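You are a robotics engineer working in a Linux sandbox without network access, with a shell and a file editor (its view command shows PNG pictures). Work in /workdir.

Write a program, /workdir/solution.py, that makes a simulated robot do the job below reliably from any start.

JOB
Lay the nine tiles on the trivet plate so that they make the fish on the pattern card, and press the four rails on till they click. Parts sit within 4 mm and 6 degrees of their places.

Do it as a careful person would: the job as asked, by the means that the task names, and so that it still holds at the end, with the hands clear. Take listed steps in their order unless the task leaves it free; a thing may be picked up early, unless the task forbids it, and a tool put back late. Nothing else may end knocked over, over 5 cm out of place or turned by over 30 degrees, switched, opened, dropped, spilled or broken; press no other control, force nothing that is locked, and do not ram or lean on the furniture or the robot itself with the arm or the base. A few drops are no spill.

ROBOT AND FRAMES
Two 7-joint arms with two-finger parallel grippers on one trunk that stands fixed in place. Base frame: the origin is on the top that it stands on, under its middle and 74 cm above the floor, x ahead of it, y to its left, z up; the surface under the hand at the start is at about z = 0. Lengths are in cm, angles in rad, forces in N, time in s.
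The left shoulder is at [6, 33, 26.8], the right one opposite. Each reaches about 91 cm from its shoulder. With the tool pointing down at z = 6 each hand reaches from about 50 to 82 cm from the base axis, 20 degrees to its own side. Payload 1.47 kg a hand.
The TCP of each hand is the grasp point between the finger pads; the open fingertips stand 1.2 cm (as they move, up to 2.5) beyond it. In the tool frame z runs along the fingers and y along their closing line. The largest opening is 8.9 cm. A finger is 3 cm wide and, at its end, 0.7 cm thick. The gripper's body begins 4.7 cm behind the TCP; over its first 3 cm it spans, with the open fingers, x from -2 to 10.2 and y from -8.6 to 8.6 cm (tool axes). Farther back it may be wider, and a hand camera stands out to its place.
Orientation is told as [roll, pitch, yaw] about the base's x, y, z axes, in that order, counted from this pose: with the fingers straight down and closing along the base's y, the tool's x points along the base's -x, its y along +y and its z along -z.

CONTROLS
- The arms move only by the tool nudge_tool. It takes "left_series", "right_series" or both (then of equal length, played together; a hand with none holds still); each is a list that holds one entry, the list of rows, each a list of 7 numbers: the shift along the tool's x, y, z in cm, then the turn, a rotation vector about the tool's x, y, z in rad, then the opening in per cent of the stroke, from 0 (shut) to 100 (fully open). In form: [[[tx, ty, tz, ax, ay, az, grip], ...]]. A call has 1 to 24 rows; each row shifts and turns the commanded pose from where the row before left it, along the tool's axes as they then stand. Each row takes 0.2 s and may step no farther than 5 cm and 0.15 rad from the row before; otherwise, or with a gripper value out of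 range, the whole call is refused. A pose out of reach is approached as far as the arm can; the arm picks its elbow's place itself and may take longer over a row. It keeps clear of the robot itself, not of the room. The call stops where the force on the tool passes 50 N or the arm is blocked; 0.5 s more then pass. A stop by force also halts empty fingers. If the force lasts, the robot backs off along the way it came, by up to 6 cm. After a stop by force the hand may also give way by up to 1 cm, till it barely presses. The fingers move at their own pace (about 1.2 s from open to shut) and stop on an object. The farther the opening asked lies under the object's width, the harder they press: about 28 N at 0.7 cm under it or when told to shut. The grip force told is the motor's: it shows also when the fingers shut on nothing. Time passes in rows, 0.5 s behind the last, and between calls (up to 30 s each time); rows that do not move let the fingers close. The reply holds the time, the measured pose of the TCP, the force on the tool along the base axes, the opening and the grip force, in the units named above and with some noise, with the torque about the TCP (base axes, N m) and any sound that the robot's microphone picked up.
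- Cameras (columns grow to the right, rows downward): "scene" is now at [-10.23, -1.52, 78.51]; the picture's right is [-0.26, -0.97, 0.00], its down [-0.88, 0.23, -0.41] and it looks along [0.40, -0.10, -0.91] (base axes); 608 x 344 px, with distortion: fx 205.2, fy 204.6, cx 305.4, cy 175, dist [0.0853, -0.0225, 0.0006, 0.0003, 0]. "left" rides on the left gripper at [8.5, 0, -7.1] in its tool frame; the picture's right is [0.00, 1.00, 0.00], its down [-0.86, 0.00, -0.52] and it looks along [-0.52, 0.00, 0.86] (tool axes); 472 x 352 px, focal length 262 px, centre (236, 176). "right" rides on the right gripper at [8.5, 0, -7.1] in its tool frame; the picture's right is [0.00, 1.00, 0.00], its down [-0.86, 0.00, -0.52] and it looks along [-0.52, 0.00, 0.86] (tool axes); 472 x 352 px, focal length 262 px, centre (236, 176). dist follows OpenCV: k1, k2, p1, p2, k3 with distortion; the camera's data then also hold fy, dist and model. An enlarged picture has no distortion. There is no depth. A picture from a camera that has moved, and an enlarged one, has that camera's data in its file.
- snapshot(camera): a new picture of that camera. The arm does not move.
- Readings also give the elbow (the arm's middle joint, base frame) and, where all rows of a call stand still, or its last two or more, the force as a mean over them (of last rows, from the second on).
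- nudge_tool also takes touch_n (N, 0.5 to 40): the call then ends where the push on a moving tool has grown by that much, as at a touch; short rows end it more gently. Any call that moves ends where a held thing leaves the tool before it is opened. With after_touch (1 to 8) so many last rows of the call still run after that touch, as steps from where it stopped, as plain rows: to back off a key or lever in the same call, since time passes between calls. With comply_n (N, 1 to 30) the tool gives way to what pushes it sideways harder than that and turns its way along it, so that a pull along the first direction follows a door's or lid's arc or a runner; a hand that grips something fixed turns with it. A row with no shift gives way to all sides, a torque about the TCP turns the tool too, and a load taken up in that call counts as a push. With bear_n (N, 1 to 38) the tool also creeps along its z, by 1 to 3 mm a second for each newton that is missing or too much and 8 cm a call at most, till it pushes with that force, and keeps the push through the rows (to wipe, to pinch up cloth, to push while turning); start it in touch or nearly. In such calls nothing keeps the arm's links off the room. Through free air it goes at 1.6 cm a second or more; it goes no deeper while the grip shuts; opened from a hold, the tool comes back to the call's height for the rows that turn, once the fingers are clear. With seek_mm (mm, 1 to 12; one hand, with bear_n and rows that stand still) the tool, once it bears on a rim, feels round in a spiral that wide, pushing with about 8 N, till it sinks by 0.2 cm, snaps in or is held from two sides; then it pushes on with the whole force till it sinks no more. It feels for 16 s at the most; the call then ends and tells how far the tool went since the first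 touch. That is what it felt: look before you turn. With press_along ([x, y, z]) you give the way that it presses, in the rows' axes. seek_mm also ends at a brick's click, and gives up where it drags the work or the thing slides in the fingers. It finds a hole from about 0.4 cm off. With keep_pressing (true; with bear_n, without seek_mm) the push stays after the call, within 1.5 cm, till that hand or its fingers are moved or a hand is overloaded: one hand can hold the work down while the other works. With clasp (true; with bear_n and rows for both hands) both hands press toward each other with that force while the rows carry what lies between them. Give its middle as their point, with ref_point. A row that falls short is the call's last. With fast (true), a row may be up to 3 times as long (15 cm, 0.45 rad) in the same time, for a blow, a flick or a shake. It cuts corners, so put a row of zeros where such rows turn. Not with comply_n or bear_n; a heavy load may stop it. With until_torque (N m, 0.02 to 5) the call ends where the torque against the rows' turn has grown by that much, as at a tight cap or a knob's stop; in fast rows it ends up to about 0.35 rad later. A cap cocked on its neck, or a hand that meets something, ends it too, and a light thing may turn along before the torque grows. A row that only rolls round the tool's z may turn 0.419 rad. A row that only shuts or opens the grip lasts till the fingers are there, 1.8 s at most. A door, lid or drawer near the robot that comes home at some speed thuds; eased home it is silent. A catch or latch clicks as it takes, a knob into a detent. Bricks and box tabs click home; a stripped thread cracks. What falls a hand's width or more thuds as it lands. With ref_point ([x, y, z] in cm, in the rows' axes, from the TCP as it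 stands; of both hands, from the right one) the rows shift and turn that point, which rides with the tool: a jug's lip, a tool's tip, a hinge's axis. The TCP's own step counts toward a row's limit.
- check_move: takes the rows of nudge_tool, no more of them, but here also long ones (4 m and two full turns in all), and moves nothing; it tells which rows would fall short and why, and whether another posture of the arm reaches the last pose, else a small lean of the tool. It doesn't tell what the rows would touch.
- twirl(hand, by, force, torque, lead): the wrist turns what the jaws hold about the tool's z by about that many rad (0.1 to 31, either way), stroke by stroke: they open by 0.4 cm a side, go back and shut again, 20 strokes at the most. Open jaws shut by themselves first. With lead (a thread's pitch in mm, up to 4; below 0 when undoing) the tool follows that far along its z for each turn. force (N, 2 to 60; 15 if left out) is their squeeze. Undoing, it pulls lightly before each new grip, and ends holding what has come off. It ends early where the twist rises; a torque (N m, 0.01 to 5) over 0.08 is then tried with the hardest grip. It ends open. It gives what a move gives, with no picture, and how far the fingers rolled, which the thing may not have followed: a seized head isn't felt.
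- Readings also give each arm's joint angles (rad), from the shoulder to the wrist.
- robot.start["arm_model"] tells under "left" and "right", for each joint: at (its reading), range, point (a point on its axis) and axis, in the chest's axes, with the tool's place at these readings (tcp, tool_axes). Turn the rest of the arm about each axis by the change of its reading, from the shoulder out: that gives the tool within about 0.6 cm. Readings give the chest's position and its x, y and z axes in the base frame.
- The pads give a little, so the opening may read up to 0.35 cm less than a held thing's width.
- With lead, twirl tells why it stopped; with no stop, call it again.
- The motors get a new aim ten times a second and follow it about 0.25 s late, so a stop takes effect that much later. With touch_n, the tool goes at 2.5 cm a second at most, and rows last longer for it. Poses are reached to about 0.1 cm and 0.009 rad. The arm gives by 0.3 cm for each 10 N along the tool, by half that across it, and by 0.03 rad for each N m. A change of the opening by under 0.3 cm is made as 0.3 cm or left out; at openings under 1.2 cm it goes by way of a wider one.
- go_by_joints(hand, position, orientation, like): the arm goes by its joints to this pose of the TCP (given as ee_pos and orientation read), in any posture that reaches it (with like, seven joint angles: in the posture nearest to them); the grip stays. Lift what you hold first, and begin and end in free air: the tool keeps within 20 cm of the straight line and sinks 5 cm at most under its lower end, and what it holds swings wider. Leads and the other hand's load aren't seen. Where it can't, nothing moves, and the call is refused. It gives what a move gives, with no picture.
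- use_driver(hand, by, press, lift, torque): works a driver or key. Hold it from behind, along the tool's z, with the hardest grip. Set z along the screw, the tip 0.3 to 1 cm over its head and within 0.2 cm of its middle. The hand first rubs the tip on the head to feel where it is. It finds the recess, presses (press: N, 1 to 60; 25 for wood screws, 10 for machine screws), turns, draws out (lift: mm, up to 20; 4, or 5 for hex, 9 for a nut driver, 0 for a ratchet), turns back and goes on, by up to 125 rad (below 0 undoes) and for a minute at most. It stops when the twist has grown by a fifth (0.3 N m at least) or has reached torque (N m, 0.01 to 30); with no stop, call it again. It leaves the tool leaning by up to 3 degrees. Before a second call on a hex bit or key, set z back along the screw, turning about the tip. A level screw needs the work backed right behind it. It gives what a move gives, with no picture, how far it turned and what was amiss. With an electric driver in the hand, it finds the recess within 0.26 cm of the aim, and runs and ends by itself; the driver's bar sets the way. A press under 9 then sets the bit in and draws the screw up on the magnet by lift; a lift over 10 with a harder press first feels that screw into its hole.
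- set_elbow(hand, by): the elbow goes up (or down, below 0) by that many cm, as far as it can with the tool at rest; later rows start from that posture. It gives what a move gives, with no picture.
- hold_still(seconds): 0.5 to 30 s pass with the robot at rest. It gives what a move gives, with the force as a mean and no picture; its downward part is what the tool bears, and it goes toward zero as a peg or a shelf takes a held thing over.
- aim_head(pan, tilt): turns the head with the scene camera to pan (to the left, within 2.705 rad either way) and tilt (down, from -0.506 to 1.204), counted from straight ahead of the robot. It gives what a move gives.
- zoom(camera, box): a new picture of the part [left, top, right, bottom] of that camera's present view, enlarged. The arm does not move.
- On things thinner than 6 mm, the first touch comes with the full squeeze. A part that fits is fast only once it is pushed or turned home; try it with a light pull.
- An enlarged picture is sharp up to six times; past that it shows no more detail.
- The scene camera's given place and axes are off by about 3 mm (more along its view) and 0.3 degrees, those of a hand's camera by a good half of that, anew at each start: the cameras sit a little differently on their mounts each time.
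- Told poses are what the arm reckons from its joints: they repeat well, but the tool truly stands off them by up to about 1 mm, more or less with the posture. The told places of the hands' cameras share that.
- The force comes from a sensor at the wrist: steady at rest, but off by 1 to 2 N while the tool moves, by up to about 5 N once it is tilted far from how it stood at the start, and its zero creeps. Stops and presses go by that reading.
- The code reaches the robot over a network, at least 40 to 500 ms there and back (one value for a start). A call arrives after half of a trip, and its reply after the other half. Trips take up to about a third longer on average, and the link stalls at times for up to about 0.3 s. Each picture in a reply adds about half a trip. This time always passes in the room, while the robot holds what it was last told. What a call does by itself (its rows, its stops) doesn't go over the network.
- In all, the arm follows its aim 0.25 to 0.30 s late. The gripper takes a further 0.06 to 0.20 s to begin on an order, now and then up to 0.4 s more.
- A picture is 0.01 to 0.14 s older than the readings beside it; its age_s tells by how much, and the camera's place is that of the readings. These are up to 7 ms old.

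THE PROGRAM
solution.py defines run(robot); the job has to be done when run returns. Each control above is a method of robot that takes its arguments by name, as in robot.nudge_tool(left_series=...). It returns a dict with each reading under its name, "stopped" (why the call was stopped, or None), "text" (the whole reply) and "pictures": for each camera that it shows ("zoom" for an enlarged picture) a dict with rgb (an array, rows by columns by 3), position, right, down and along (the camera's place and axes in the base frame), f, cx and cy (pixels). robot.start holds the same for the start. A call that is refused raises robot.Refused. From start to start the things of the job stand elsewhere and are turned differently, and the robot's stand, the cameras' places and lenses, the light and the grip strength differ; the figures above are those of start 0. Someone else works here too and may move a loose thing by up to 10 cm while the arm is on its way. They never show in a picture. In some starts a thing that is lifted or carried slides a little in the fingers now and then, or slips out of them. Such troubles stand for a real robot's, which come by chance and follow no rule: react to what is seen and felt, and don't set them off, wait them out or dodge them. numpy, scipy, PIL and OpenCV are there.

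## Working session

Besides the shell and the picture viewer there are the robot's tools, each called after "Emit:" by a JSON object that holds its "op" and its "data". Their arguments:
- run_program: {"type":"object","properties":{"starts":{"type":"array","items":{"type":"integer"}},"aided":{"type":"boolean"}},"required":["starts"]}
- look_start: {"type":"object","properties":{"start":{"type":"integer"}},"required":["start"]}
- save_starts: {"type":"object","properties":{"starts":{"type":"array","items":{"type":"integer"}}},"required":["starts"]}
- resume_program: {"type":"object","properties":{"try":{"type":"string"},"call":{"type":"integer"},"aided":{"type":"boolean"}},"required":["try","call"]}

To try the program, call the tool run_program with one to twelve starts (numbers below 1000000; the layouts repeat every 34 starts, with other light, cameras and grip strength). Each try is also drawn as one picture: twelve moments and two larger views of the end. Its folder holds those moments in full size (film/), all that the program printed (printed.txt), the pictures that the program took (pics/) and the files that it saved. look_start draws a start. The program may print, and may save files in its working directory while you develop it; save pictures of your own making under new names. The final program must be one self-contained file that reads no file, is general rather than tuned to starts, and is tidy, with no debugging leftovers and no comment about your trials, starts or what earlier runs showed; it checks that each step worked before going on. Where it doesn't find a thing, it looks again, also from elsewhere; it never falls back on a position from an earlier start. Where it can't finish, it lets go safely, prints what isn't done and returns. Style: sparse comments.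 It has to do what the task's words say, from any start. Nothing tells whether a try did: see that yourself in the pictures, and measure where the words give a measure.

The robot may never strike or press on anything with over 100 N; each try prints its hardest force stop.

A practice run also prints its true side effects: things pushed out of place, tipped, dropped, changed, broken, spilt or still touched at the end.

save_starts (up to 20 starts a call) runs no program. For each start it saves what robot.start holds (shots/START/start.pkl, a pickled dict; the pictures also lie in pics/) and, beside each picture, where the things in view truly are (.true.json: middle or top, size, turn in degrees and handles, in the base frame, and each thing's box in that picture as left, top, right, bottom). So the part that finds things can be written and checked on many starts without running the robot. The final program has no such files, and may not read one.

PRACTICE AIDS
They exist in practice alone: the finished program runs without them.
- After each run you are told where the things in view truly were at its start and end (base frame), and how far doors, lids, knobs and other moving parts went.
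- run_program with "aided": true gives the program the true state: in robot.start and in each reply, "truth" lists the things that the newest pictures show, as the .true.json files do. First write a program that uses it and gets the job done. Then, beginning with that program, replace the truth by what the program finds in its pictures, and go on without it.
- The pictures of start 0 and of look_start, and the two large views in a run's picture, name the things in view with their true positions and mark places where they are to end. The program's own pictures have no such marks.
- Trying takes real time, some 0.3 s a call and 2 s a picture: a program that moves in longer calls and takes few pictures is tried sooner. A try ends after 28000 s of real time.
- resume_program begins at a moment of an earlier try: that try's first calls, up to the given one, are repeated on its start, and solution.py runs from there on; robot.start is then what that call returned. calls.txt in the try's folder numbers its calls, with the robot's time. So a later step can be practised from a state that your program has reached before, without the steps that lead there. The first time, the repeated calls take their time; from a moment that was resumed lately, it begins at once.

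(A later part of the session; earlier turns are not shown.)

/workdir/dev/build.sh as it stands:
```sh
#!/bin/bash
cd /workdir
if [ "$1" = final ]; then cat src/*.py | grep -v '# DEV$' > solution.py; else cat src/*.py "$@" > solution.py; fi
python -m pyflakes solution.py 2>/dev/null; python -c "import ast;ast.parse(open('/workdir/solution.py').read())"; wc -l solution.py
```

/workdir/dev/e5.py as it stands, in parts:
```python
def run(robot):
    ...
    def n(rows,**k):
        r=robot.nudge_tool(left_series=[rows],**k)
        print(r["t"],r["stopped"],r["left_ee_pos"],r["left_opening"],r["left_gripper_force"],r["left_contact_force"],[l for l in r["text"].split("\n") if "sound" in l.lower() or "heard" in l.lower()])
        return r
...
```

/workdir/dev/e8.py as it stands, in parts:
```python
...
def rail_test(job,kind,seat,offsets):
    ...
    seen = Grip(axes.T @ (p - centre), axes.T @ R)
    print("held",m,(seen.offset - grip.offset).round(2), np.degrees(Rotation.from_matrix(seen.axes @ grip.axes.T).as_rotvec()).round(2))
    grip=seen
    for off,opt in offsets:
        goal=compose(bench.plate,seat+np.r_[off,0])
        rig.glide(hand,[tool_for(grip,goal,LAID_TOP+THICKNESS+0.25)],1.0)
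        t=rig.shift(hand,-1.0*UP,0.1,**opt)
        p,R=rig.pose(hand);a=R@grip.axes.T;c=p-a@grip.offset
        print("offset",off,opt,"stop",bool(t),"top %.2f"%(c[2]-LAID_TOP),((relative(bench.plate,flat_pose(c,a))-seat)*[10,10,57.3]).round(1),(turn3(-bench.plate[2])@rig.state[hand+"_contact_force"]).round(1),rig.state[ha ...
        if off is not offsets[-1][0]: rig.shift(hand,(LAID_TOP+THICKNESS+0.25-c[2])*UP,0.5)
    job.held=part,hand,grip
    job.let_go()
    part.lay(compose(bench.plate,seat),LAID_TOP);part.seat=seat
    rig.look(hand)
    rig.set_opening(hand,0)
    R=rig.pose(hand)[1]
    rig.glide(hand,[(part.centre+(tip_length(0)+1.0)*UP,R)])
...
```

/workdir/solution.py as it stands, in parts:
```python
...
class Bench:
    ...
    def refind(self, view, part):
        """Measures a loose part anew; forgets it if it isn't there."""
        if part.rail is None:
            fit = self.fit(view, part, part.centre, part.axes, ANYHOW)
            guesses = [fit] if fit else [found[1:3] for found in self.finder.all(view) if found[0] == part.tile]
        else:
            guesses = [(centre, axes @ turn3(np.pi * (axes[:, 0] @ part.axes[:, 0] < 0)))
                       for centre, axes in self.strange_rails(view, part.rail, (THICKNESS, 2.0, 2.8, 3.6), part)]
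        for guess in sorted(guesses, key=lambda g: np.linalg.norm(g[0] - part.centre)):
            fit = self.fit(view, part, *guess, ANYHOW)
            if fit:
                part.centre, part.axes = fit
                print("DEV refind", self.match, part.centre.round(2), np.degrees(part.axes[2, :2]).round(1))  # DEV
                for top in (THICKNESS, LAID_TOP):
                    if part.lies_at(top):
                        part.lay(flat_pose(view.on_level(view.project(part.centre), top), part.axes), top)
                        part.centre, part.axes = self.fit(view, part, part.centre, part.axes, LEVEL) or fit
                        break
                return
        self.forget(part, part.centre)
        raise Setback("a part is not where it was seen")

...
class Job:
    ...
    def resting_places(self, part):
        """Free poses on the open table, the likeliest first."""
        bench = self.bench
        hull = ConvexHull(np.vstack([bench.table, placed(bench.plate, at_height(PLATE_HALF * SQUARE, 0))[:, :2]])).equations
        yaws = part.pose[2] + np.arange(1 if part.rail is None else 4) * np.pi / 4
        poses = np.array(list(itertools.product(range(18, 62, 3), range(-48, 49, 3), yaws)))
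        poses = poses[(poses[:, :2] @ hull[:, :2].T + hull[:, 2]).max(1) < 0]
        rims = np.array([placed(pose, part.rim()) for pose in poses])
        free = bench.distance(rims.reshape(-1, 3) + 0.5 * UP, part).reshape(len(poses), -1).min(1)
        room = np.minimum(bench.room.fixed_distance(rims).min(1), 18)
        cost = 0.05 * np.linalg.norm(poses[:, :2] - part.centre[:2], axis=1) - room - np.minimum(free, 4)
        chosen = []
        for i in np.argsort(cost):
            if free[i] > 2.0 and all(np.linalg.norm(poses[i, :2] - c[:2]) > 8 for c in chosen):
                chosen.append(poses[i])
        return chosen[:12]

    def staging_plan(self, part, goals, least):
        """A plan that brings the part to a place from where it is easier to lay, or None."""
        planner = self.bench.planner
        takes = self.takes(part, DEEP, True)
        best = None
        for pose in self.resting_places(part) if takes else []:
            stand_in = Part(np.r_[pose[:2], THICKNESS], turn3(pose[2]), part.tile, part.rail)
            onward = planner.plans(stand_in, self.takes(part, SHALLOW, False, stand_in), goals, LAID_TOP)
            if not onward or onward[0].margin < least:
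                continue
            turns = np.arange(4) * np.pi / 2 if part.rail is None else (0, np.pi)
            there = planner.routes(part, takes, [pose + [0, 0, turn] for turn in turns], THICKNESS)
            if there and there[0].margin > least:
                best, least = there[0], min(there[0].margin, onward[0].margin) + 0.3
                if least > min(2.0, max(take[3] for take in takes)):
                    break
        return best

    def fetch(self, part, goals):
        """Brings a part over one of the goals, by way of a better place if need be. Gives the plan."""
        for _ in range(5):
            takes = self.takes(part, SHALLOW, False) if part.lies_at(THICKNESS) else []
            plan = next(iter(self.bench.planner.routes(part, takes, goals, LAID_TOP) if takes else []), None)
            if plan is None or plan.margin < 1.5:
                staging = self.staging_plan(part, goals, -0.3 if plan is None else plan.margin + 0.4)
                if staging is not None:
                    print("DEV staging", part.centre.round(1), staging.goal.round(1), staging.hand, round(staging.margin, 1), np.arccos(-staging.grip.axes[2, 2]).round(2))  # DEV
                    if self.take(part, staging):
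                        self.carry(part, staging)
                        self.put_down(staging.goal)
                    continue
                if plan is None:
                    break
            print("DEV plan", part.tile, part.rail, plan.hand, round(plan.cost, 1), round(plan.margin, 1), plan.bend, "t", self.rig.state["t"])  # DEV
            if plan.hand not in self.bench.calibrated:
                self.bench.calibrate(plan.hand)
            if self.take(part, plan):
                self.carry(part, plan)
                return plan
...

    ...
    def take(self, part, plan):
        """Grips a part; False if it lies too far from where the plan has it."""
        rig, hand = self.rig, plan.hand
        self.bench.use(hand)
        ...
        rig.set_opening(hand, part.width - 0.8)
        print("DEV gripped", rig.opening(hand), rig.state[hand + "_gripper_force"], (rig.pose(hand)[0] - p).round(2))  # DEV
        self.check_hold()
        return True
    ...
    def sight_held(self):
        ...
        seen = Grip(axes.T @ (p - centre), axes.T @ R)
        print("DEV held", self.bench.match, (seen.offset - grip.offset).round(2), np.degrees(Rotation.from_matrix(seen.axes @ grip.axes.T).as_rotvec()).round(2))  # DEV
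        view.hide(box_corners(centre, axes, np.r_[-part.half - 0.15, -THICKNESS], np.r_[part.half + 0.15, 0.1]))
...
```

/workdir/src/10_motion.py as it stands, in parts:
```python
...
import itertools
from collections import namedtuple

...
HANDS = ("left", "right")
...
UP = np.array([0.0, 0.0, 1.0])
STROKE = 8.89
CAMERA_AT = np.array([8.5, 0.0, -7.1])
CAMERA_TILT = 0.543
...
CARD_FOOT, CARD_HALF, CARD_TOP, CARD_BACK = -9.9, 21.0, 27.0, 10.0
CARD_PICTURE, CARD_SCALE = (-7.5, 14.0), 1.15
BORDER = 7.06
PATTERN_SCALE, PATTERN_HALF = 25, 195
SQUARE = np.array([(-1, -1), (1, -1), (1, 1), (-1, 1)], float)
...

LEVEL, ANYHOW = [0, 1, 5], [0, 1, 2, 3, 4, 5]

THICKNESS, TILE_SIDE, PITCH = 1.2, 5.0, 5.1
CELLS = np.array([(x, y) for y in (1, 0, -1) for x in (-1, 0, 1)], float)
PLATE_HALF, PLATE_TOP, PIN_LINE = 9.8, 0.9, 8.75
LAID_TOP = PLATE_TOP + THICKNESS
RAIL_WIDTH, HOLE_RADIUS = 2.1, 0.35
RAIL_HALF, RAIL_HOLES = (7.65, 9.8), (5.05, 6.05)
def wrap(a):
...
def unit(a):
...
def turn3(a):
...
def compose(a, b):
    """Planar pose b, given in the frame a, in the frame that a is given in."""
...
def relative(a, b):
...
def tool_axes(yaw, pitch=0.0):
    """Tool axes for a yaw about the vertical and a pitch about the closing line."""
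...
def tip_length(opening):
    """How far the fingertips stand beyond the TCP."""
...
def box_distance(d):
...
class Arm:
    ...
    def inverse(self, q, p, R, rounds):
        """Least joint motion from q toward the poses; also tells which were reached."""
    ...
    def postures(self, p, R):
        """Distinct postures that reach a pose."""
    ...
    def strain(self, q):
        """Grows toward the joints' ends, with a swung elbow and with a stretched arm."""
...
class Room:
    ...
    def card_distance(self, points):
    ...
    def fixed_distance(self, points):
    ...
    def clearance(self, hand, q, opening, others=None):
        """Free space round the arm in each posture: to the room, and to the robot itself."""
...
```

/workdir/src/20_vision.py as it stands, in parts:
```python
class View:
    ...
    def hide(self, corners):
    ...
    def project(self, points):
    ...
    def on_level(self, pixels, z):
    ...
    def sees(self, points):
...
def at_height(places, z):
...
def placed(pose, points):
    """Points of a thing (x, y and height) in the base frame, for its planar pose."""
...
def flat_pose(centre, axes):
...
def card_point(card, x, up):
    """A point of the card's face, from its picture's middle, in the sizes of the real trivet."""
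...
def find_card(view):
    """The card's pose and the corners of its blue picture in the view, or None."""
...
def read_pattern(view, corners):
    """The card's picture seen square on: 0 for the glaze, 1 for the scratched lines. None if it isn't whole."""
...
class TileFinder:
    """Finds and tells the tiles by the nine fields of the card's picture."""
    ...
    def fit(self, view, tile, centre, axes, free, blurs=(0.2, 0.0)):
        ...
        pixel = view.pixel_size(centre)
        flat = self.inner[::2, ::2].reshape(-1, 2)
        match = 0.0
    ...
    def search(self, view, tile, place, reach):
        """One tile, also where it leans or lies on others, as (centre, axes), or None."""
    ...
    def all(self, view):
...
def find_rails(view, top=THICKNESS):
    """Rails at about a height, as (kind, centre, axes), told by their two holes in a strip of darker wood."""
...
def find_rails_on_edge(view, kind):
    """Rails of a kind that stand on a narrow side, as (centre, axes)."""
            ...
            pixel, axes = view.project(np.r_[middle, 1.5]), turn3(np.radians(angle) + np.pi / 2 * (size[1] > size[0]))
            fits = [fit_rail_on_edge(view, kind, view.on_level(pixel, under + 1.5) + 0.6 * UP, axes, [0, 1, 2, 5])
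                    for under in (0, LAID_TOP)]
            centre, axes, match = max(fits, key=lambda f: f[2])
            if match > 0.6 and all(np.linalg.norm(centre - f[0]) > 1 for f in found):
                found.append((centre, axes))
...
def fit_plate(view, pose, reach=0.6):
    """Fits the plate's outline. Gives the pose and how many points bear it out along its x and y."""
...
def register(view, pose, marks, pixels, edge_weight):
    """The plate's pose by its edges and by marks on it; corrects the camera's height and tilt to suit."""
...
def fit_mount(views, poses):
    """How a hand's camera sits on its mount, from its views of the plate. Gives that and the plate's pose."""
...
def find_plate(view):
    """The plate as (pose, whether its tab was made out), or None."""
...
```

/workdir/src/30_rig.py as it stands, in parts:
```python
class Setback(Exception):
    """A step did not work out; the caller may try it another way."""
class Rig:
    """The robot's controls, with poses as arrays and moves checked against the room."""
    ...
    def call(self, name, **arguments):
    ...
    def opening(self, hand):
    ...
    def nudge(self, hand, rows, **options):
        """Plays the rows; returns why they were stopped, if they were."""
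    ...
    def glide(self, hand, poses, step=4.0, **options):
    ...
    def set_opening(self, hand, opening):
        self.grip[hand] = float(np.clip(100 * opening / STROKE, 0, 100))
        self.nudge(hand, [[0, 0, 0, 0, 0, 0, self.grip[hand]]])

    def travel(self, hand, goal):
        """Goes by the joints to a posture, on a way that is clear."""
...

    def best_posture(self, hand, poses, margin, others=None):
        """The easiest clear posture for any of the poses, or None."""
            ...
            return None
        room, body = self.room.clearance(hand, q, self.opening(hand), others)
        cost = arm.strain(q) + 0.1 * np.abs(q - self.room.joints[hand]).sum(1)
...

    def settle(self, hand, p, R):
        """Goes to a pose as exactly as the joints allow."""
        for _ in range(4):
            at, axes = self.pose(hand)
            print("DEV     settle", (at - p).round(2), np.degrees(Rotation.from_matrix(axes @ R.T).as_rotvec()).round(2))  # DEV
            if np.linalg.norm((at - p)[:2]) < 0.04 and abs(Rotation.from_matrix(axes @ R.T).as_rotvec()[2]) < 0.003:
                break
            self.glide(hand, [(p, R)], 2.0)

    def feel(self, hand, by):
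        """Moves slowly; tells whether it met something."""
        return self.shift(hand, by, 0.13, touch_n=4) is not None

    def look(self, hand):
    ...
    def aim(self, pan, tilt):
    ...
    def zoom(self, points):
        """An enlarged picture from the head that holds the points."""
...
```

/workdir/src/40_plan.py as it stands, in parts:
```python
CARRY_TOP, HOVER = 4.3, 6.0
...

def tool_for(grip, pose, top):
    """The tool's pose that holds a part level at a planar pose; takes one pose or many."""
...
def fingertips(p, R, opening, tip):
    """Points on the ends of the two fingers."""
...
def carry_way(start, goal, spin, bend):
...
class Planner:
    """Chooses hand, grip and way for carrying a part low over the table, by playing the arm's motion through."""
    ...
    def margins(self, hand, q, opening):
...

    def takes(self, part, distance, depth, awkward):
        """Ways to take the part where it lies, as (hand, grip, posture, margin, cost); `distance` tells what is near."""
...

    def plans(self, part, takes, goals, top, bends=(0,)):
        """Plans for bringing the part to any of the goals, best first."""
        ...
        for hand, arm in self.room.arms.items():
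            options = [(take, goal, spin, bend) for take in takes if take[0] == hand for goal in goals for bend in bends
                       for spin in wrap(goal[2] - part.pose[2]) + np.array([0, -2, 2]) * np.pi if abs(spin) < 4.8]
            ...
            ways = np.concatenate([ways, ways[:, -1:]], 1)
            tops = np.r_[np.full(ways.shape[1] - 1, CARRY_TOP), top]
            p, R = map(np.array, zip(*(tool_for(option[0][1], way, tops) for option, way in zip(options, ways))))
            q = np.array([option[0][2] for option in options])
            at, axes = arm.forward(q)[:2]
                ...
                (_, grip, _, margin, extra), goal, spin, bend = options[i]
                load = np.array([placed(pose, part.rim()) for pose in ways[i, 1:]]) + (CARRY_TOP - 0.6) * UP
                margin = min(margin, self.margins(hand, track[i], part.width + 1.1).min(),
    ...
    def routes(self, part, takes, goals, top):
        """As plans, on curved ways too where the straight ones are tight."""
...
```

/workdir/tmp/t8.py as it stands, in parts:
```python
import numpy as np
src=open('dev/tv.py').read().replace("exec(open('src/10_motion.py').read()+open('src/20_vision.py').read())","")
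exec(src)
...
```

```bash
cd /workdir; python - <<'E'
s=open('src/20_vision.py').read()
s=s.replace("flat = self.inner[::2, ::2].reshape(-1, 2)","flat = FACE_SCALE * self.inner[::2, ::2].reshape(-1, 2)")
open('src/20_vision.py','w').write(s)
s=open('src/10_motion.py').read()
s=s.replace("BORDER = 7.06","BORDER, FACE_SCALE = 7.06, 0.993")
s=s.replace("LEVEL, ANYHOW = [0, 1, 5], [0, 1, 2, 3, 4, 5]","LEVEL, RAISED, ANYHOW = [0, 1, 5], [0, 1, 2, 5], [0, 1, 2, 3, 4, 5]")
open('src/10_motion.py','w').write(s)
s=open('src/20_vision.py').read()
s=s.replace("axes, [0, 1, 2, 5])","axes, RAISED)").replace("if match > 0.6 and all(","if match > 0.75 and 1.6 < centre[2] < 4.7 and all(")
open('src/20_vision.py','w').write(s)

s=open('src/30_rig.py').read()
old=s[s.index("    def settle"):s.index("    def feel")]
new='''    def settle(self, hand, p, R):
        """Goes to a pose, anew where the joints came to rest too far off."""
        for _ in range(3):
            at, axes = self.pose(hand)
            if np.linalg.norm((at - p)[:2]) + 4 * abs(Rotation.from_matrix(axes @ R.T).as_rotvec()[2]) < 0.085:
                return
            self.glide(hand, [(p, R)], 2.0)

    def bear(self, hand, force, rows=()):
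        """Pushes along the fingers with a force, at rest and then through the rows."""
        return self.nudge(hand, [[0, 0, 0, 0, 0, 0, self.grip[hand]]] * 3 + list(rows), bear_n=force)

'''
s=s.replace(old,new)
open('src/30_rig.py','w').write(s)

s=open('src/40_plan.py').read()
old=s[:s.index("def tool_for")]
new='''

CARRY_GAP, HOVER = 3.1, 6.0
SHALLOW, DEEP = 0.7, 0.9

Grip = namedtuple("Grip", "offset axes")
Take = namedtuple("Take", "hand grip posture margin cost")
Plan = namedtuple("Plan", "cost margin hand grip hover goal spin bend")


class Part:
    """A tile (told by its cell) or a rail (0 short, 1 long), with the middle and the axes of its top face."""

    def __init__(self, centre, axes, tile=None, rail=None, on_edge=False):
        self.centre, self.axes, self.tile, self.rail, self.on_edge = centre, axes, tile, rail, on_edge
        self.turns = np.arange(4) * np.pi / 2 if rail is None else np.array([0, np.pi])
        self.seat, self.clicked = None, False
        self.missed = []

    @property
    def name(self):
        return f"tile {self.tile + 1}" if self.rail is None else ("a short rail", "a long rail")[self.rail]

    @property
    def pose(self):
        return flat_pose(self.centre, self.axes)

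    @property
    def thickness(self):
        return RAIL_WIDTH if self.on_edge else THICKNESS

    @property
    def width(self):
        return TILE_SIDE if self.rail is None else THICKNESS if self.on_edge else RAIL_WIDTH

    @property
    def half(self):
        return np.array([TILE_SIDE / 2 if self.rail is None else RAIL_HALF[self.rail], self.width / 2])

    def lay(self, pose, top):
        self.centre, self.axes = np.r_[pose[:2], top], turn3(pose[2])

    def lies_on(self, level):
        slack = 0.3 if self.rail is None else 0.45
        return abs(self.centre[2] - self.thickness - level) < slack and self.axes[2, 2] > np.cos(0.065)

    def distance(self, points):
        """Distance to the part and to all that is under it."""
        local = (points - self.centre) @ self.axes
        return box_distance(np.concatenate([np.abs(local[..., :2]) - self.half, local[..., 2:]], -1))

    def tool(self, grip):
        return self.centre + self.axes @ grip.offset, self.axes @ grip.axes

    def rim(self):
        """Points round the part, in its own frame."""
        t = np.linspace(0, 1, 12, endpoint=False)[:, None, None]
        return at_height(((SQUARE + t * (np.roll(SQUARE, 1, 0) - SQUARE)) * self.half).reshape(-1, 2), 0)

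    def grip(self, depth, turn, pitch=0.0, shift=0.0):
        R = tool_axes(turn, pitch)
        return Grip([shift, 0, 1.5 * abs(np.sin(pitch)) - depth] - tip_length(self.width) * R[:, 2], R)

    def any_grips(self):
        """Tool poses in the part's frame, also leaning and off the middle."""
        shifts = (0,) if self.rail is None else (0, -3.5, 3.5, -5.5, 5.5)
        return [self.grip(DEEP, *way) for way in itertools.product(self.turns, (0, -0.25, 0.25, -0.5, 0.5), shifts)]


'''
s=s.replace(old,new)
old=s[s.index("    def takes"):s.index("    def plans")]
new='''    def takes(self, part, grips, distance):
        """Ways to take the part where it lies; `distance` tells what is near it."""
        found = []
        for hand, grip in itertools.product(HANDS, grips):
            p, R = part.tool(grip)
            tips = fingertips(p, R, part.width + 1.1, tip_length(part.width))
            arm = self.room.arms[hand]
            q = arm.postures(p, R) if tips[:, 2].min() > 0.1 and R[2, 2] < -0.7 else []
            if not len(q):
                continue
            margin = self.margins(hand, q, part.width + 1.1)
            misses = sum(np.linalg.norm(p - at) < 1 and abs(R[:, 1] @ axes[:, 1]) > 0.9 for at, axes in part.missed)
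            extra = (12 * max(0.5 - distance(tips).min(), 0) + 3 * np.arccos(-grip.axes[2, 2]) + 0.3 * np.abs(grip.offset[0])
                     + 4 * (tips - part.centre).dot(part.axes[:, 2]).min() + 4 * DEEP + 5 * misses)
            cost = arm.strain(q) + 2 * np.maximum(3 - margin, 0)
            found += [Take(hand, grip, q[i], margin[i], extra) for i in np.argsort(cost)[:4] if margin[i] > -0.3]
        return found

'''
s=s.replace(old,new)
s=s.replace("if take[0] == hand","if take.hand == hand").replace("np.full(ways.shape[1] - 1, CARRY_TOP)","np.full(ways.shape[1] - 1, CARRY_GAP + part.thickness)")
s=s.replace("option[0][1]","option[0].grip").replace("option[0][2]","option[0].posture").replace("(CARRY_TOP - 0.6) * UP","(CARRY_GAP + 0.6) * UP").replace("take[3]","take.margin")
open('src/40_plan.py','w').write(s)
E
cat > src/50_bench.py <<'E'


LAY_PITCH = 5.04
TILE_ORDER = (4, 1, 3, 5, 7, 0, 2, 6, 8)
SEATS = [(0, np.array([-PIN_LINE, 0, np.pi / 2])), (0, np.array([PIN_LINE, 0, np.pi / 2])),
         (1, np.array([0, -PIN_LINE, 0])), (1, np.array([0, PIN_LINE, 0]))]
PINS = np.array([compose(seat, (s * RAIL_HOLES[kind], 0, 0))[:2] for kind, seat in SEATS for s in (-1, 1)])
RAIL_TOPS = (THICKNESS, 1.9, 2.6, 3.3, 4.0)


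def box_corners(centre, axes, low, high):
    return centre + np.array(list(itertools.product(*zip(low, high)))) @ axes.T


def cell_of(part):
    return np.r_[LAY_PITCH * CELLS[part.tile], 0]


class Bench:
    """Knows where the things lie, and looks for them."""

    def __init__(self, rig):
        self.rig, self.room = rig, rig.room
        self.parts, self.plate, self.plate_known = [], None, False
        self.finder = self.planner = None
        self.working = set(HANDS)
        self.calibrated = set()
        self.table = [np.zeros(2)]
        self.leads = []
        self.charted = True

    def lift_hands(self):
        rows = {}
        for hand in HANDS:
            p, R = self.rig.pose(hand)
            rows[hand + "_series"] = [[[*map(float, R.T @ UP * max(46 - p[2], 0) / 10), 0, 0, 0, 100]] * 10]
        self.rig.call("nudge_tool", **rows)

    def read_card(self):
        rig = self.rig
        for pan in (0, 0.5, -0.5):
            rig.aim(pan, 0.85)
            sighting = find_card(rig.zoom(box_corners(np.zeros(3), turn3(pan), (40, -40, 0), (80, 40, 25))))
            if sighting is None:
                continue
            if self.planner is None:
                self.room.card = sighting[0]
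                self.planner = Planner(self.room)
                self.use(None)
            middle = card_point(sighting[0], 0, 0) - rig.head["position"]
            rig.aim(np.arctan2(middle[1], middle[0]), np.arctan2(-middle[2], np.linalg.norm(middle[:2])))
            view = rig.zoom(card_point(sighting[0], *(12 * SQUARE).T))
            sighting = find_card(view)
            pattern = sighting and read_pattern(view, sighting[1])
            if pattern is not None:
                self.room.card, self.finder = sighting[0], TileFinder(pattern)
                self.table += list(placed(sighting[0], np.array([(s * CARD_HALF, CARD_FOOT, 0) for s in (-1, 1)]))[:, :2])
                return
        raise Setback("the pattern card was not made out")

    def rise(self, hand):
        p, R = self.rig.pose(hand)
        if p[2] < 8:
            self.rig.glide(hand, [(np.r_[p[:2], 9], R)])

    def use(self, hand):
        """Sends every arm but this one to rest."""
        for other in sorted(self.working - {hand}, key=lambda h: -self.rig.pose(h)[0][2]):
            self.rise(other)
            self.rig.travel(other, self.planner.rest[other])
            self.working.discard(other)
        if hand:
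            self.working.add(hand)
            self.rise(hand)

    def reach(self, poses, margin, opening, hands=HANDS):
        """Brings a hand to one of the poses, the one at work if it can. Gives that hand, or None."""
        for hand in sorted(hands, key=lambda h: (h not in self.working, h not in self.calibrated)):
            q = self.rig.best_posture(hand, poses, margin, opening, self.planner.rest)
            if q is not None:
                self.use(hand)
                self.rig.set_opening(hand, opening)
                self.rig.travel(hand, q)
                return hand

    def tile(self, index):
        return next((part for part in self.parts if part.tile == index), None)

    def rail_on(self, seat):
        return next((part for part in self.laid() if np.allclose(part.seat[:2], seat[:2])), None)

    def laid(self):
        return [part for part in self.parts if part.seat is not None]

    def loose(self):
        return [part for part in self.parts if part.seat is None]

    def missing(self):
        return len(self.parts) < 13 or not self.plate_known

    def over_plate(self, part):
        return np.abs(placed(relative(self.plate, part.pose), part.rim())[:, :2]).max(1).min() < PLATE_HALF

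    def forget(self, part, lead):
        self.parts.remove(part)
        self.leads.append(np.array(lead[:2]))

    def distance(self, points, but=None):
        """Distance to the plate, its pins and the parts."""
        local = (points - at_height(self.plate[:2], 0)) @ turn3(self.plate[2])
        plate = box_distance(np.abs(local) - [PLATE_HALF, PLATE_HALF, PLATE_TOP])
        tab = box_distance(np.abs(local - [0, PLATE_HALF, 0]) - [2.1, 3.6, PLATE_TOP])
        pins = box_distance(np.abs(local[:, None] - at_height(PINS, 0)) - [0.3, 0.3, LAID_TOP]).min(1)
        return np.minimum.reduce([plate, tab, pins] + [part.distance(points) for part in self.parts if part is not but])

    def move_plate(self, pose):
        for part in self.laid():
            part.lay(compose(pose, relative(self.plate, part.pose)), part.centre[2])
        self.plate = pose

    def lose_plate(self):
        self.plate_known = False
        self.leads.append(self.plate[:2])
        raise Setback("the plate is not where it was seen")

    def enter(self, part):
        if self.room.card_distance(part.centre) > 0:
            print("DEV found", part.name, part.centre.round(1), np.degrees(part.axes[2, :2]).round(0), "ON EDGE" * part.on_edge) if self.calibrated else 0  # DEV
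            self.parts.append(part)
            self.table.append(part.centre[:2])

    def adopt(self, part):
        """Counts a part as laid if it lies at its place or near enough to be slid there."""
        pose = relative(self.plate, part.pose)
        if part.rail is None:
            off = pose - cell_of(part)
            if np.abs(off[:2]).max() < 1.2 and abs(off[2]) < 0.3 and part.lies_on(PLATE_TOP):
                part.seat = cell_of(part)
        elif not part.on_edge and part.centre[2] < LAID_TOP + 0.7 and part.axes[2, 2] > np.cos(0.075):
            for kind, seat in SEATS:
                if (kind == part.rail and np.linalg.norm(pose[:2] - seat[:2]) < 0.6 and abs(np.sin(pose[2] - seat[2])) < 0.05
                        and self.rail_on(seat) is None):
                    part.seat = seat
        if part.seat is not None:
            part.lay(part.pose, LAID_TOP)
        return part.seat is not None

    def strange_rails(self, view, kind, tops, but=None):
        """Rails of a kind in a view that are not among the known ones."""
        known = [part for part in self.parts if part.rail is not None and part is not but]

        def strange(centre, axes):
            pixel = view.project(centre)
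            return not any(abs(axes[:, 0] @ part.axes[:, 0]) > 0.98 and (np.abs(
                (view.on_level(pixel, part.centre[2]) - part.centre) @ part.axes[:, :2]) < (2.5, 1.3)).all() for part in known)

        for top in tops:
            found = [Part(centre, axes, rail=seen) for seen, centre, axes in find_rails(view, top) if strange(centre, axes)]
            known += found
            if any(part.rail == kind for part in found):
                return [part for part in found if part.rail == kind]
        standing = find_rails_on_edge(view, kind) if view.tool and view.position[2] < 35 else []
        return [Part(centre, axes, rail=kind, on_edge=True) for centre, axes in standing if strange(centre, axes)]

    def note(self, view, lead=None):
        """Enters the missing things that a view shows; near a lead it looks harder."""
        if not self.plate_known:
            sighting = find_plate(view)
            if sighting and self.room.card_distance(np.r_[sighting[0][:2], 0]) > 0:
                self.move_plate(sighting[0])
                self.plate_known = sighting[1]
        if any(self.tile(index) is None for index in range(9)):
            for index, centre, axes, _ in self.finder.all(view):
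                if self.tile(index) is None:
                    self.enter(Part(centre, axes, tile=index))
        for index in range(9) if lead is not None else ():
            found = self.tile(index) is None and self.finder.search(view, index, lead, 12)
            if found:
                self.enter(Part(*found, tile=index))
        for kind in (0, 1):
            wanted = 2 - sum(part.rail == kind for part in self.parts)
            for part in self.strange_rails(view, kind, RAIL_TOPS if view.tool else RAIL_TOPS[:1])[:wanted] if wanted else []:
                self.enter(part)

    def peer(self, place, height):
        """A hand camera's view down on a place, or None."""
        options = []
        for hand, lean in itertools.product(HANDS, (0, 10)):
            base = self.room.arms[hand].base
            azimuth = np.arctan2(*(place - base)[::-1])
            eye = base + unit(azimuth) * np.clip(np.linalg.norm(place - base) + lean, 26, 66)
            turned = tool_axes(azimuth + np.arange(4) * np.pi / 2, CAMERA_TILT)
            cost = np.linalg.norm(eye - place) + 0.05 * np.linalg.norm(place - base) - 4 * (hand in self.working)
            options.append((cost, hand, [(np.r_[eye, height] - R @ CAMERA_AT, R) for R in turned]))
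        for _, hand, poses in sorted(options, key=lambda option: option[0]):
            if self.reach(poses, 3.0, STROKE, [hand]):
                return self.rig.look(hand)

    def peer_round(self, places, height, close=False):
        for place in places:
            place = np.array(place[:2], float)
            view = self.missing() and self.peer(place, height)
            if view:
                self.note(view, place if close else None)

    def survey(self):
        """Looks where things went missing, then from the head, then all round, till everything is known."""
        self.peer_round(self.leads[-3:], 30, True)
        if self.missing():
            self.use(None)
            self.rig.aim(0, 1.15)
        for x, y in itertools.product((47, 8), (0, -38, 38)):
            if self.missing():
                self.note(self.rig.zoom(box_corners(np.array([x, y, 0]), np.eye(3), (-27, -27, 0), (27, 27, 0))))
        print("DEV head survey", len(self.parts), self.plate_known)  # DEV
        if self.plate is not None and not self.plate_known:
            self.peer_round([self.plate], 36)
        self.peer_round([lead + 7 * unit(a) for lead in self.leads[-2:] for a in (0, 2.1, 4.2)], 25, True)
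        self.peer_round([(8, 12), (8, -12), (20, -52), (0, -60), (45, -30), (35, 0), (45, 30), (20, 52), (0, 60)], 42)
        if not self.missing():
            self.leads = []

    def view_plate(self, quarters, hands):
        """A hand with its view of the whole plate, turned by any of so many quarter turns; or None."""
        yaws = self.plate[2] + np.array(quarters) * np.pi / 2
        for height in (17, 23):
            hand = self.reach([(np.r_[self.plate[:2] - 3 * unit(a), height], tool_axes(a)) for a in yaws], 2.5, STROKE, hands)
            if hand:
                return self.rig.look(hand)

    def calibrate(self, hand):
        """Finds how the hand's camera sits, from views of the plate with the hand turned all ways."""
        views, poses = [], []
        for quarter in range(4):
            view = self.view_plate([quarter], [hand])
            pose, support = fit_plate(view, self.plate, 1.3) if view else (None, np.zeros(2))
            if support.min() > 25:
                views.append(view)
                poses.append(pose)
                self.move_plate(pose)
        if views:
            self.rig.mount[hand], pose = fit_mount(views, poses)
            self.move_plate(pose)
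        elif not self.laid():
            self.lose_plate()
        self.calibrated.add(hand)
        print("DEV mount", hand, len(views), self.rig.mount[hand].round(4), self.plate.round(3))  # DEV

    def fit(self, view, part, centre, axes, free):
        """Fits a part; gives its centre and axes, or None."""
        if part.rail is None:
            centre, axes, match = self.finder.fit(view, part.tile, centre, axes, free)
        else:
            fitter = fit_rail_on_edge if part.on_edge else fit_rail
            centre, axes, match = fitter(view, part.rail, centre, axes, [k for k in free if k != 3])
        self.match = round(match, 2)  # DEV
        return (centre, axes) if match > (0.82 if part.rail is None else 0.45) else None

    def measure(self, view, part, guess):
        """Fits a part from a guess, level where it lies flat on the table or the plate. Tells whether it is there."""
        fit = guess and self.fit(view, part, *guess, ANYHOW)
        if not fit:
            return False
        part.centre, part.axes = fit
        for level in (0, PLATE_TOP):
            if part.lies_on(level):
                top = level + part.thickness
                part.lay(flat_pose(view.on_level(view.project(part.centre), top), part.axes), top)
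                part.centre, part.axes = self.fit(view, part, part.centre, part.axes, LEVEL) or (part.centre, part.axes)
                break
        return True

    def refind(self, view, part):
        """Measures a part anew; forgets it if it isn't there."""
        if part.rail is None:
            if (self.measure(view, part, (part.centre, part.axes))
                    or self.measure(view, part, self.finder.search(view, part.tile, part.centre[:2], 11))):
                return True
        else:
            others = self.strange_rails(view, part.rail, RAIL_TOPS, part)
            for other in sorted(others, key=lambda o: np.linalg.norm(o.centre - part.centre)) + [part] * part.on_edge:
                part.on_edge = other.on_edge
                if self.measure(view, part, (other.centre, other.axes @ turn3(np.pi * (other.axes[:, 0] @ part.axes[:, 0] < 0)))):
                    return True
        self.forget(part, part.centre)
        return False

    def sight_plate(self, view, whole):
        """Measures the plate by its edges and by the parts that lie on it; the edges lead if the view holds it whole."""
        fits = [(part, self.fit(view, part, part.centre, part.axes, LEVEL)) for part in self.laid()]
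        fits = [(part, *fit) for part, fit in fits if fit]
        marks, pixels = np.zeros((0, 3)), np.zeros((0, 2))
        for part, centre, axes in fits:
            spots = at_height(1.8 * SQUARE if part.rail is None else [(s * RAIL_HOLES[part.rail], 0) for s in (-1, 1)], 0)
            spots = spots[view.sees(centre + spots @ axes.T)]
            marks = np.vstack([marks, placed(relative(self.plate, part.pose), spots) + LAID_TOP * UP])
            pixels = np.vstack([pixels, view.project(centre + spots @ axes.T)])
        pose, support = fit_plate(view, self.plate)
        if support.min() < (25 if whole else 10) or not whole and len(fits) > 1:
            if not fits:
                self.lose_plate()
            pose = self.plate + np.r_[np.median([centre[:2] - part.centre[:2] for part, centre, _ in fits], axis=0), 0]
        z = view.position[2]  # DEV
        pose = register(view, pose, marks, pixels, 1.0 if whole else 0.25)
        print("DEV plate", (relative(self.plate, pose) * [10, 10, 57.3]).round(1), support, len(marks), round(view.position[2] - z, 2))  # DEV
        self.move_plate(pose)

    def chart(self):
        """Measures where the laid parts lie on the plate; those that are off their places count as loose again."""
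        view = self.view_plate(range(4), self.calibrated) or self.view_plate(range(4), HANDS)
        if view is None:
            raise Setback("there is no room to look at the plate")
        self.sight_plate(view, True)
        for part in self.laid():
            if part.rail is not None:
                part.centre, part.axes = self.fit(view, part, part.centre, part.axes, LEVEL) or (part.centre, part.axes)
            elif all(other.distance(part.centre - UP) > 3.5 for other in self.loose() if self.over_plate(other)):
                part.seat = None
                if self.refind(view, part):
                    self.adopt(part)
        self.charted = True
        print("DEV chart", *[f"{p.tile}:{(wrap((relative(self.plate, p.pose) - p.seat) * [1, 1, 2]) * [10, 10, 28.6]).round(1)}" for p in self.laid()])  # DEV

    def tile_corners(self, part):
        return placed(relative(self.plate, part.pose), at_height(TILE_SIDE / 2 * SQUARE, 0))[:, :2]

    def overhang(self, part, seat):
        """How far a tile stands into the room of a rail."""
        return (self.tile_corners(part) @ seat[:2]).max() / PIN_LINE - (PIN_LINE - RAIL_WIDTH / 2)

    def crookedness(self, part):
        """Above zero if a laid tile would be in the way of the next tile or rail."""
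        off = np.abs(self.tile_corners(part) - part.seat[:2] - TILE_SIDE / 2 * SQUARE).max() - 0.28
        if any(other.rail is None for other in self.loose()):
            return off
        return max([off] + [self.overhang(part, seat) + 0.02 for _, seat in SEATS if self.rail_on(seat) is None])
E
cat > src/60_job.py <<'E'


class Job:
    def __init__(self, robot):
        self.rig = Rig(robot)
        self.bench = Bench(self.rig)
        self.held = None
        self.trail = []
        self.tries = Counter()

    def takes(self, part, grips, stand_in=None):
        return self.bench.planner.takes(stand_in or part, grips, lambda points: self.bench.distance(points, part))

    def laying_grips(self, part, goal):
        """Upright grips, as deep as the fingers' room at the goal allows."""
        grips = []
        for turn in part.turns:
            deep = part.grip(DEEP, turn)
            tips = fingertips(*tool_for(deep, goal, LAID_TOP), part.width + 0.6, tip_length(part.width))
            roomy = part.rail is None and self.bench.distance(tips, part).min() > 0.2
            grips.append(deep if roomy else part.grip(SHALLOW, turn))
        return grips

    def resting_places(self, part):
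        """Free poses on the open table, the likeliest first."""
        bench = self.bench
        hull = ConvexHull(np.vstack([bench.table, placed(bench.plate, at_height(PLATE_HALF * SQUARE, 0))[:, :2]])).equations
        yaws = part.pose[2] + np.arange(1 if part.rail is None else 4) * np.pi / 4
        poses = np.array(list(itertools.product(range(18, 62, 3), range(-48, 49, 3), yaws)))
        poses = poses[(poses[:, :2] @ hull[:, :2].T + hull[:, 2]).max(1) < 0]
        rims = np.array([placed(pose, part.rim()) for pose in poses])
        free = bench.distance(rims.reshape(-1, 3) + 0.5 * UP, part).reshape(len(poses), -1).min(1) - 3 * part.on_edge
        room = np.minimum(bench.room.fixed_distance(rims).min(1), 18)
        cost = 0.05 * np.linalg.norm(poses[:, :2] - part.centre[:2], axis=1) - room - np.minimum(free, 4)
        chosen = []
        for i in np.argsort(cost):
            if free[i] > 2.0 and all(np.linalg.norm(poses[i, :2] - c[:2]) > 8 for c in chosen):
                chosen.append(poses[i])
        return chosen[:12]

    def staging_plan(self, part, goals, least):
        """A plan that brings the part to a place from where it is easier to lay, or None."""
        planner = self.bench.planner
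        takes = self.takes(part, part.any_grips())
        takes = sorted(takes, key=lambda take: take.cost + 3 * max(2.5 - take.margin, 0))[:60]
        best = None
        for pose in self.resting_places(part) if takes else []:
            stand_in = Part(np.r_[pose[:2], THICKNESS], turn3(pose[2]), part.tile, part.rail)
            onward = planner.plans(stand_in, self.takes(part, self.laying_grips(stand_in, goals[0]), stand_in), goals, LAID_TOP)
            if not onward or onward[0].margin < least:
                continue
            there = planner.routes(part, takes, [pose + [0, 0, turn] for turn in part.turns], part.thickness)
            if there and there[0].margin > least:
                best, least = there[0], min(there[0].margin, onward[0].margin) + 0.3
                if least > min(2.0, max(take.margin for take in takes)):
                    break
        return best

    def fetch(self, part, seats):
        """Carries a part over one of its seats and gives that seat; or only to a better place, and gives None."""
        bench = self.bench
        goals = [compose(bench.plate, seat) for seat in seats]
        takes = self.takes(part, self.laying_grips(part, goals[0])) if part.lies_on(0) and not part.on_edge else []
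        plan = next(iter(bench.planner.routes(part, takes, goals, LAID_TOP) if takes else []), None)
        staging = None
        if plan is None or plan.margin < 1.5:
            staging = self.staging_plan(part, goals, -0.3 if plan is None else plan.margin + 0.4)
        elif plan.cost > 6:
            staging = self.staging_plan(part, goals, 1.5)
            staging = staging if staging and staging.cost < plan.cost - 2 else None
        if plan is None and staging is None:
            raise Setback(f"no way was found to bring {part.name} to its place")
        print("DEV plan", part.name, part.centre.round(1), plan and (plan.hand, round(plan.cost, 1), round(plan.margin, 1), plan.bend), "t", self.rig.state["t"])  # DEV
        print("DEV STAGING", staging.goal.round(1), staging.hand, round(staging.cost, 1), round(staging.margin, 1), np.arccos(-staging.grip.axes[2, 2]).round(2), staging.grip.offset.round(1)) if staging else 0  # DEV
        plan = staging or plan
        if plan.hand not in bench.calibrated:
            bench.calibrate(plan.hand)
        if not self.take(part, plan):
            return None
        self.carry(plan)
        if staging:
            return self.put_down(plan.goal)
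        return next(seat for seat, goal in zip(seats, goals) if goal is plan.goal)

    def holds(self):
        part, hand, _ = self.held
        return abs(self.rig.opening(hand) - part.width + 0.1) < 0.45

    def check_hold(self):
        if not self.holds():
            raise Setback(f"{self.held[0].name} is not in the fingers")

    def take(self, part, plan):
        """Grips a part; False if it lies too far from where the plan has it."""
        rig, bench, hand = self.rig, self.bench, plan.hand
        bench.use(hand)
        rig.set_opening(hand, part.width + 1.1)
        rig.travel(hand, plan.hover)
        centre, axes, width = part.centre, part.axes, part.width
        if not bench.refind(rig.look(hand), part):
            raise Setback(f"{part.name} is not where it was seen")
        shift, turn = part.centre - centre, Rotation.from_matrix(part.axes @ axes.T).magnitude()
        print("DEV refind", bench.match, shift.round(2), round(turn, 2), np.degrees(part.axes[2, :2]).round(1))  # DEV
        if bench.adopt(part) or np.linalg.norm(shift) > 1.8 or abs(shift[2]) > 0.3 or turn > 0.1 or width != part.width:
            return False
        p, R = part.tool(plan.grip)
        part.missed.append((p, R))
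        if bench.distance(fingertips(p, R, width + 1.1, tip_length(width)), part).min() < 0.15:
            rig.set_opening(hand, width + 0.6)
        rig.glide(hand, [(p - 3 * R[:, 2], R), (p - 1.4 * R[:, 2], R)])
        if rig.feel(hand, p - rig.pose(hand)[0]) and rig.pose(hand)[0][2] > p[2] + 0.35:
            raise Setback(f"the fingers came down on something by {part.name}")
        at, axes = rig.pose(hand)
        self.held = part, hand, Grip(part.axes.T @ (at - part.centre), part.axes.T @ axes)
        self.trail = [(at, axes)]
        rig.set_opening(hand, width - 0.8)
        print("DEV gripped", rig.opening(hand), rig.state[hand + "_gripper_force"], (at - p).round(2), "depth", round(tip_length(width) - self.held[2].offset[2], 2))  # DEV
        self.check_hold()
        part.missed.pop()
        return True

    def carry(self, plan):
        part, hand, _ = self.held
        p, R = self.trail[0]
        way = carry_way(part.pose, plan.goal, plan.spin, plan.bend)
        tops = np.maximum(CARRY_GAP + part.thickness, part.centre[2] + 2.2 - 0.2 * np.arange(len(way)))
        tops[-1] = CARRY_GAP + part.thickness
        self.trail += [(p + 1.5 * UP, R), *zip(*tool_for(plan.grip, way, tops))]
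        stopped = self.rig.glide(hand, self.trail[1:])
        print("DEV carry stopped", stopped, self.rig.pose(hand)[0].round(1)) if stopped else 0  # DEV
        self.check_hold()
        if stopped or np.linalg.norm(self.rig.pose(hand)[0] - self.trail[-1][0]) > 1.0:
            raise Setback(f"{part.name} could not be carried: {stopped}")

    def let_go(self):
        part, hand, _ = self.held
        self.rig.set_opening(hand, max(part.width, self.rig.opening(hand)) + 0.6)
        self.held = None
        p, R = self.rig.pose(hand)
        self.rig.glide(hand, [(p - 1.5 * R[:, 2], R), (p - 1.5 * R[:, 2] + 3.5 * UP, R)])

    def tipping_pose(self, pose):
        """The tool's pose that leans a rail on edge past its tipping point, and where the rail then comes to lie."""
        part, hand, grip = self.held
        options = []
        for side in (-1, 1):
            edge = np.array([0, side * THICKNESS / 2, -RAIL_WIDTH])
            axes = turn3(pose[2]) @ Rotation.from_rotvec([-side * 0.68, 0, 0]).as_matrix()
            p, R = placed(pose, edge * [1, 1, 0] + UP) + axes @ (grip.offset - edge), axes @ grip.axes
            q, reached = self.rig.room.arms[hand].inverse(self.rig.room.joints[hand][None], p, R, 20)
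            margin = self.bench.planner.margins(hand, q, part.width)[0] if reached[0] else -1
            options.append((margin, (p, R), compose(pose, (0, side * (THICKNESS + RAIL_WIDTH) / 2, 0))))
        margin, tool, landing = max(options, key=lambda option: option[0])
        if margin < 0.3:
            raise Setback("there is no room to lay a rail flat")
        return tool, landing

    def put_down(self, pose):
        part, hand, grip = self.held
        tool = tool_for(grip, pose, THICKNESS + 1.5)
        if part.on_edge:
            tool, pose = self.tipping_pose(pose)
        self.rig.glide(hand, [tool])
        self.rig.feel(hand, -1.9 * UP)
        self.check_hold()
        self.let_go()
        part.on_edge = False
        part.lay(pose, THICKNESS)
        part.missed = []

    def recover(self):
        """Empties the hand after a setback: what it still holds goes back the way it came."""
        if self.held is None:
            return
        rig, (part, hand, grip) = self.rig, self.held
        if self.holds() and len(self.trail) > 1:
            p, R = rig.pose(hand)
            k = np.argmin([np.linalg.norm(at - p) + 5 * np.linalg.norm(axes - R) for at, axes in self.trail[1:]]) + 1
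            rig.glide(hand, [(np.r_[p[:2], self.trail[k][0][2]], R), *self.trail[k:0:-1]])
        kept = self.holds()
        if kept or rig.opening(hand) > part.width - 0.5:
            rig.feel(hand, (tip_length(part.width) + 0.1 - rig.pose(hand)[0][2]) * UP)
        else:
            rig.shift(hand, 1.5 * UP)
        p, R = rig.pose(hand)
        self.let_go()
        if not kept or np.linalg.norm(p - self.trail[0][0]) > 1:
            self.bench.forget(part, p - R @ grip.axes.T @ grip.offset)
            self.bench.charted = not self.bench.laid()

    def sight_held(self):
        """Measures the plate and the part in the fingers in one picture. Gives the grip as it truly is."""
        bench, (part, hand, grip) = self.bench, self.held
        view = self.rig.look(hand)
        p, R = view.tool
        axes = R @ grip.axes.T
        centre = p - axes @ grip.offset
        whole = view.open.copy()
        view.hide(box_corners(centre, axes, np.r_[-part.half - 0.3, -THICKNESS], np.r_[part.half + 0.3, 0.1]))
        bench.sight_plate(view, False)
        view.open = whole
        fit = bench.fit(view, part, centre, axes, ANYHOW)
        if fit is None and part.rail is None:
            fit = bench.finder.search(view, part.tile, centre[:2], 3)
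        if fit is None or fit[1][2, 2] < np.cos(0.2):
            raise Setback(f"{part.name} does not sit well in the fingers")
        free = fit  # DEV
        if fit[1][2, 2] > np.cos(0.06):
            level = turn3(flat_pose(*fit)[2])
            if part.rail is not None and abs(fit[0][2] - centre[2]) < 0.45:
                fit = bench.fit(view, part, view.on_level(view.project(fit[0]), centre[2]), level, LEVEL) or fit
            else:
                fit = bench.fit(view, part, fit[0], level, RAISED) or fit
        centre, axes = fit
        seen = Grip(axes.T @ (p - centre), axes.T @ R)
        print("DEV held", bench.match, (seen.offset - grip.offset).round(2), np.degrees(Rotation.from_matrix(seen.axes @ grip.axes.T).as_rotvec()).round(1), np.degrees(free[1][2, :2]).round(1))  # DEV
        self.held = part, hand, seen
        return seen

    def lower(self, pose):
        """Lowers the held part over a pose on the plate till it touches. Gives how far it then stands above its seat."""
        rig, (_, hand, grip) = self.rig, self.held
        above = tool_for(grip, compose(self.bench.plate, pose), LAID_TOP + THICKNESS + 0.35)
        rig.glide(hand, [(np.r_[above[0][:2], max(rig.pose(hand)[0][2] - 0.3, above[0][2])], above[1]), above], 1.0)
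        rig.settle(hand, *above)
        self.check_hold()
        rig.feel(hand, -(THICKNESS + 0.8) * UP)
        self.check_hold()
        p, R = rig.pose(hand)
        return (p - R @ grip.axes.T @ grip.offset)[2] - LAID_TOP

    def lay_tile(self, part):
        """Lowers a tile a little outside its cell and slides it up to its neighbours."""
        rig, bench = self.rig, self.bench
        cell = self.fetch(part, [cell_of(part)])
        if cell is None:
            return
        grip, hand = self.sight_held(), self.held[1]
        bench.charted = False
        outside = cell + np.r_[0.42 * CELLS[part.tile], 0]
        height = self.lower(outside)
        print("DEV lowered", round(height, 2))  # DEV
        if height > THICKNESS - 0.2:
            raise Setback(f"{part.name} came down on something")
        way = [tool_for(grip, compose(bench.plate, pose), LAID_TOP + height + 0.13) for pose in (outside, cell)]
        rig.glide(hand, way, 0.15)
        rig.settle(hand, *way[1])
        self.let_go()
        part.lay(compose(bench.plate, cell), LAID_TOP)
        part.seat = cell

    def touch(self, part, opening, along=0.0):
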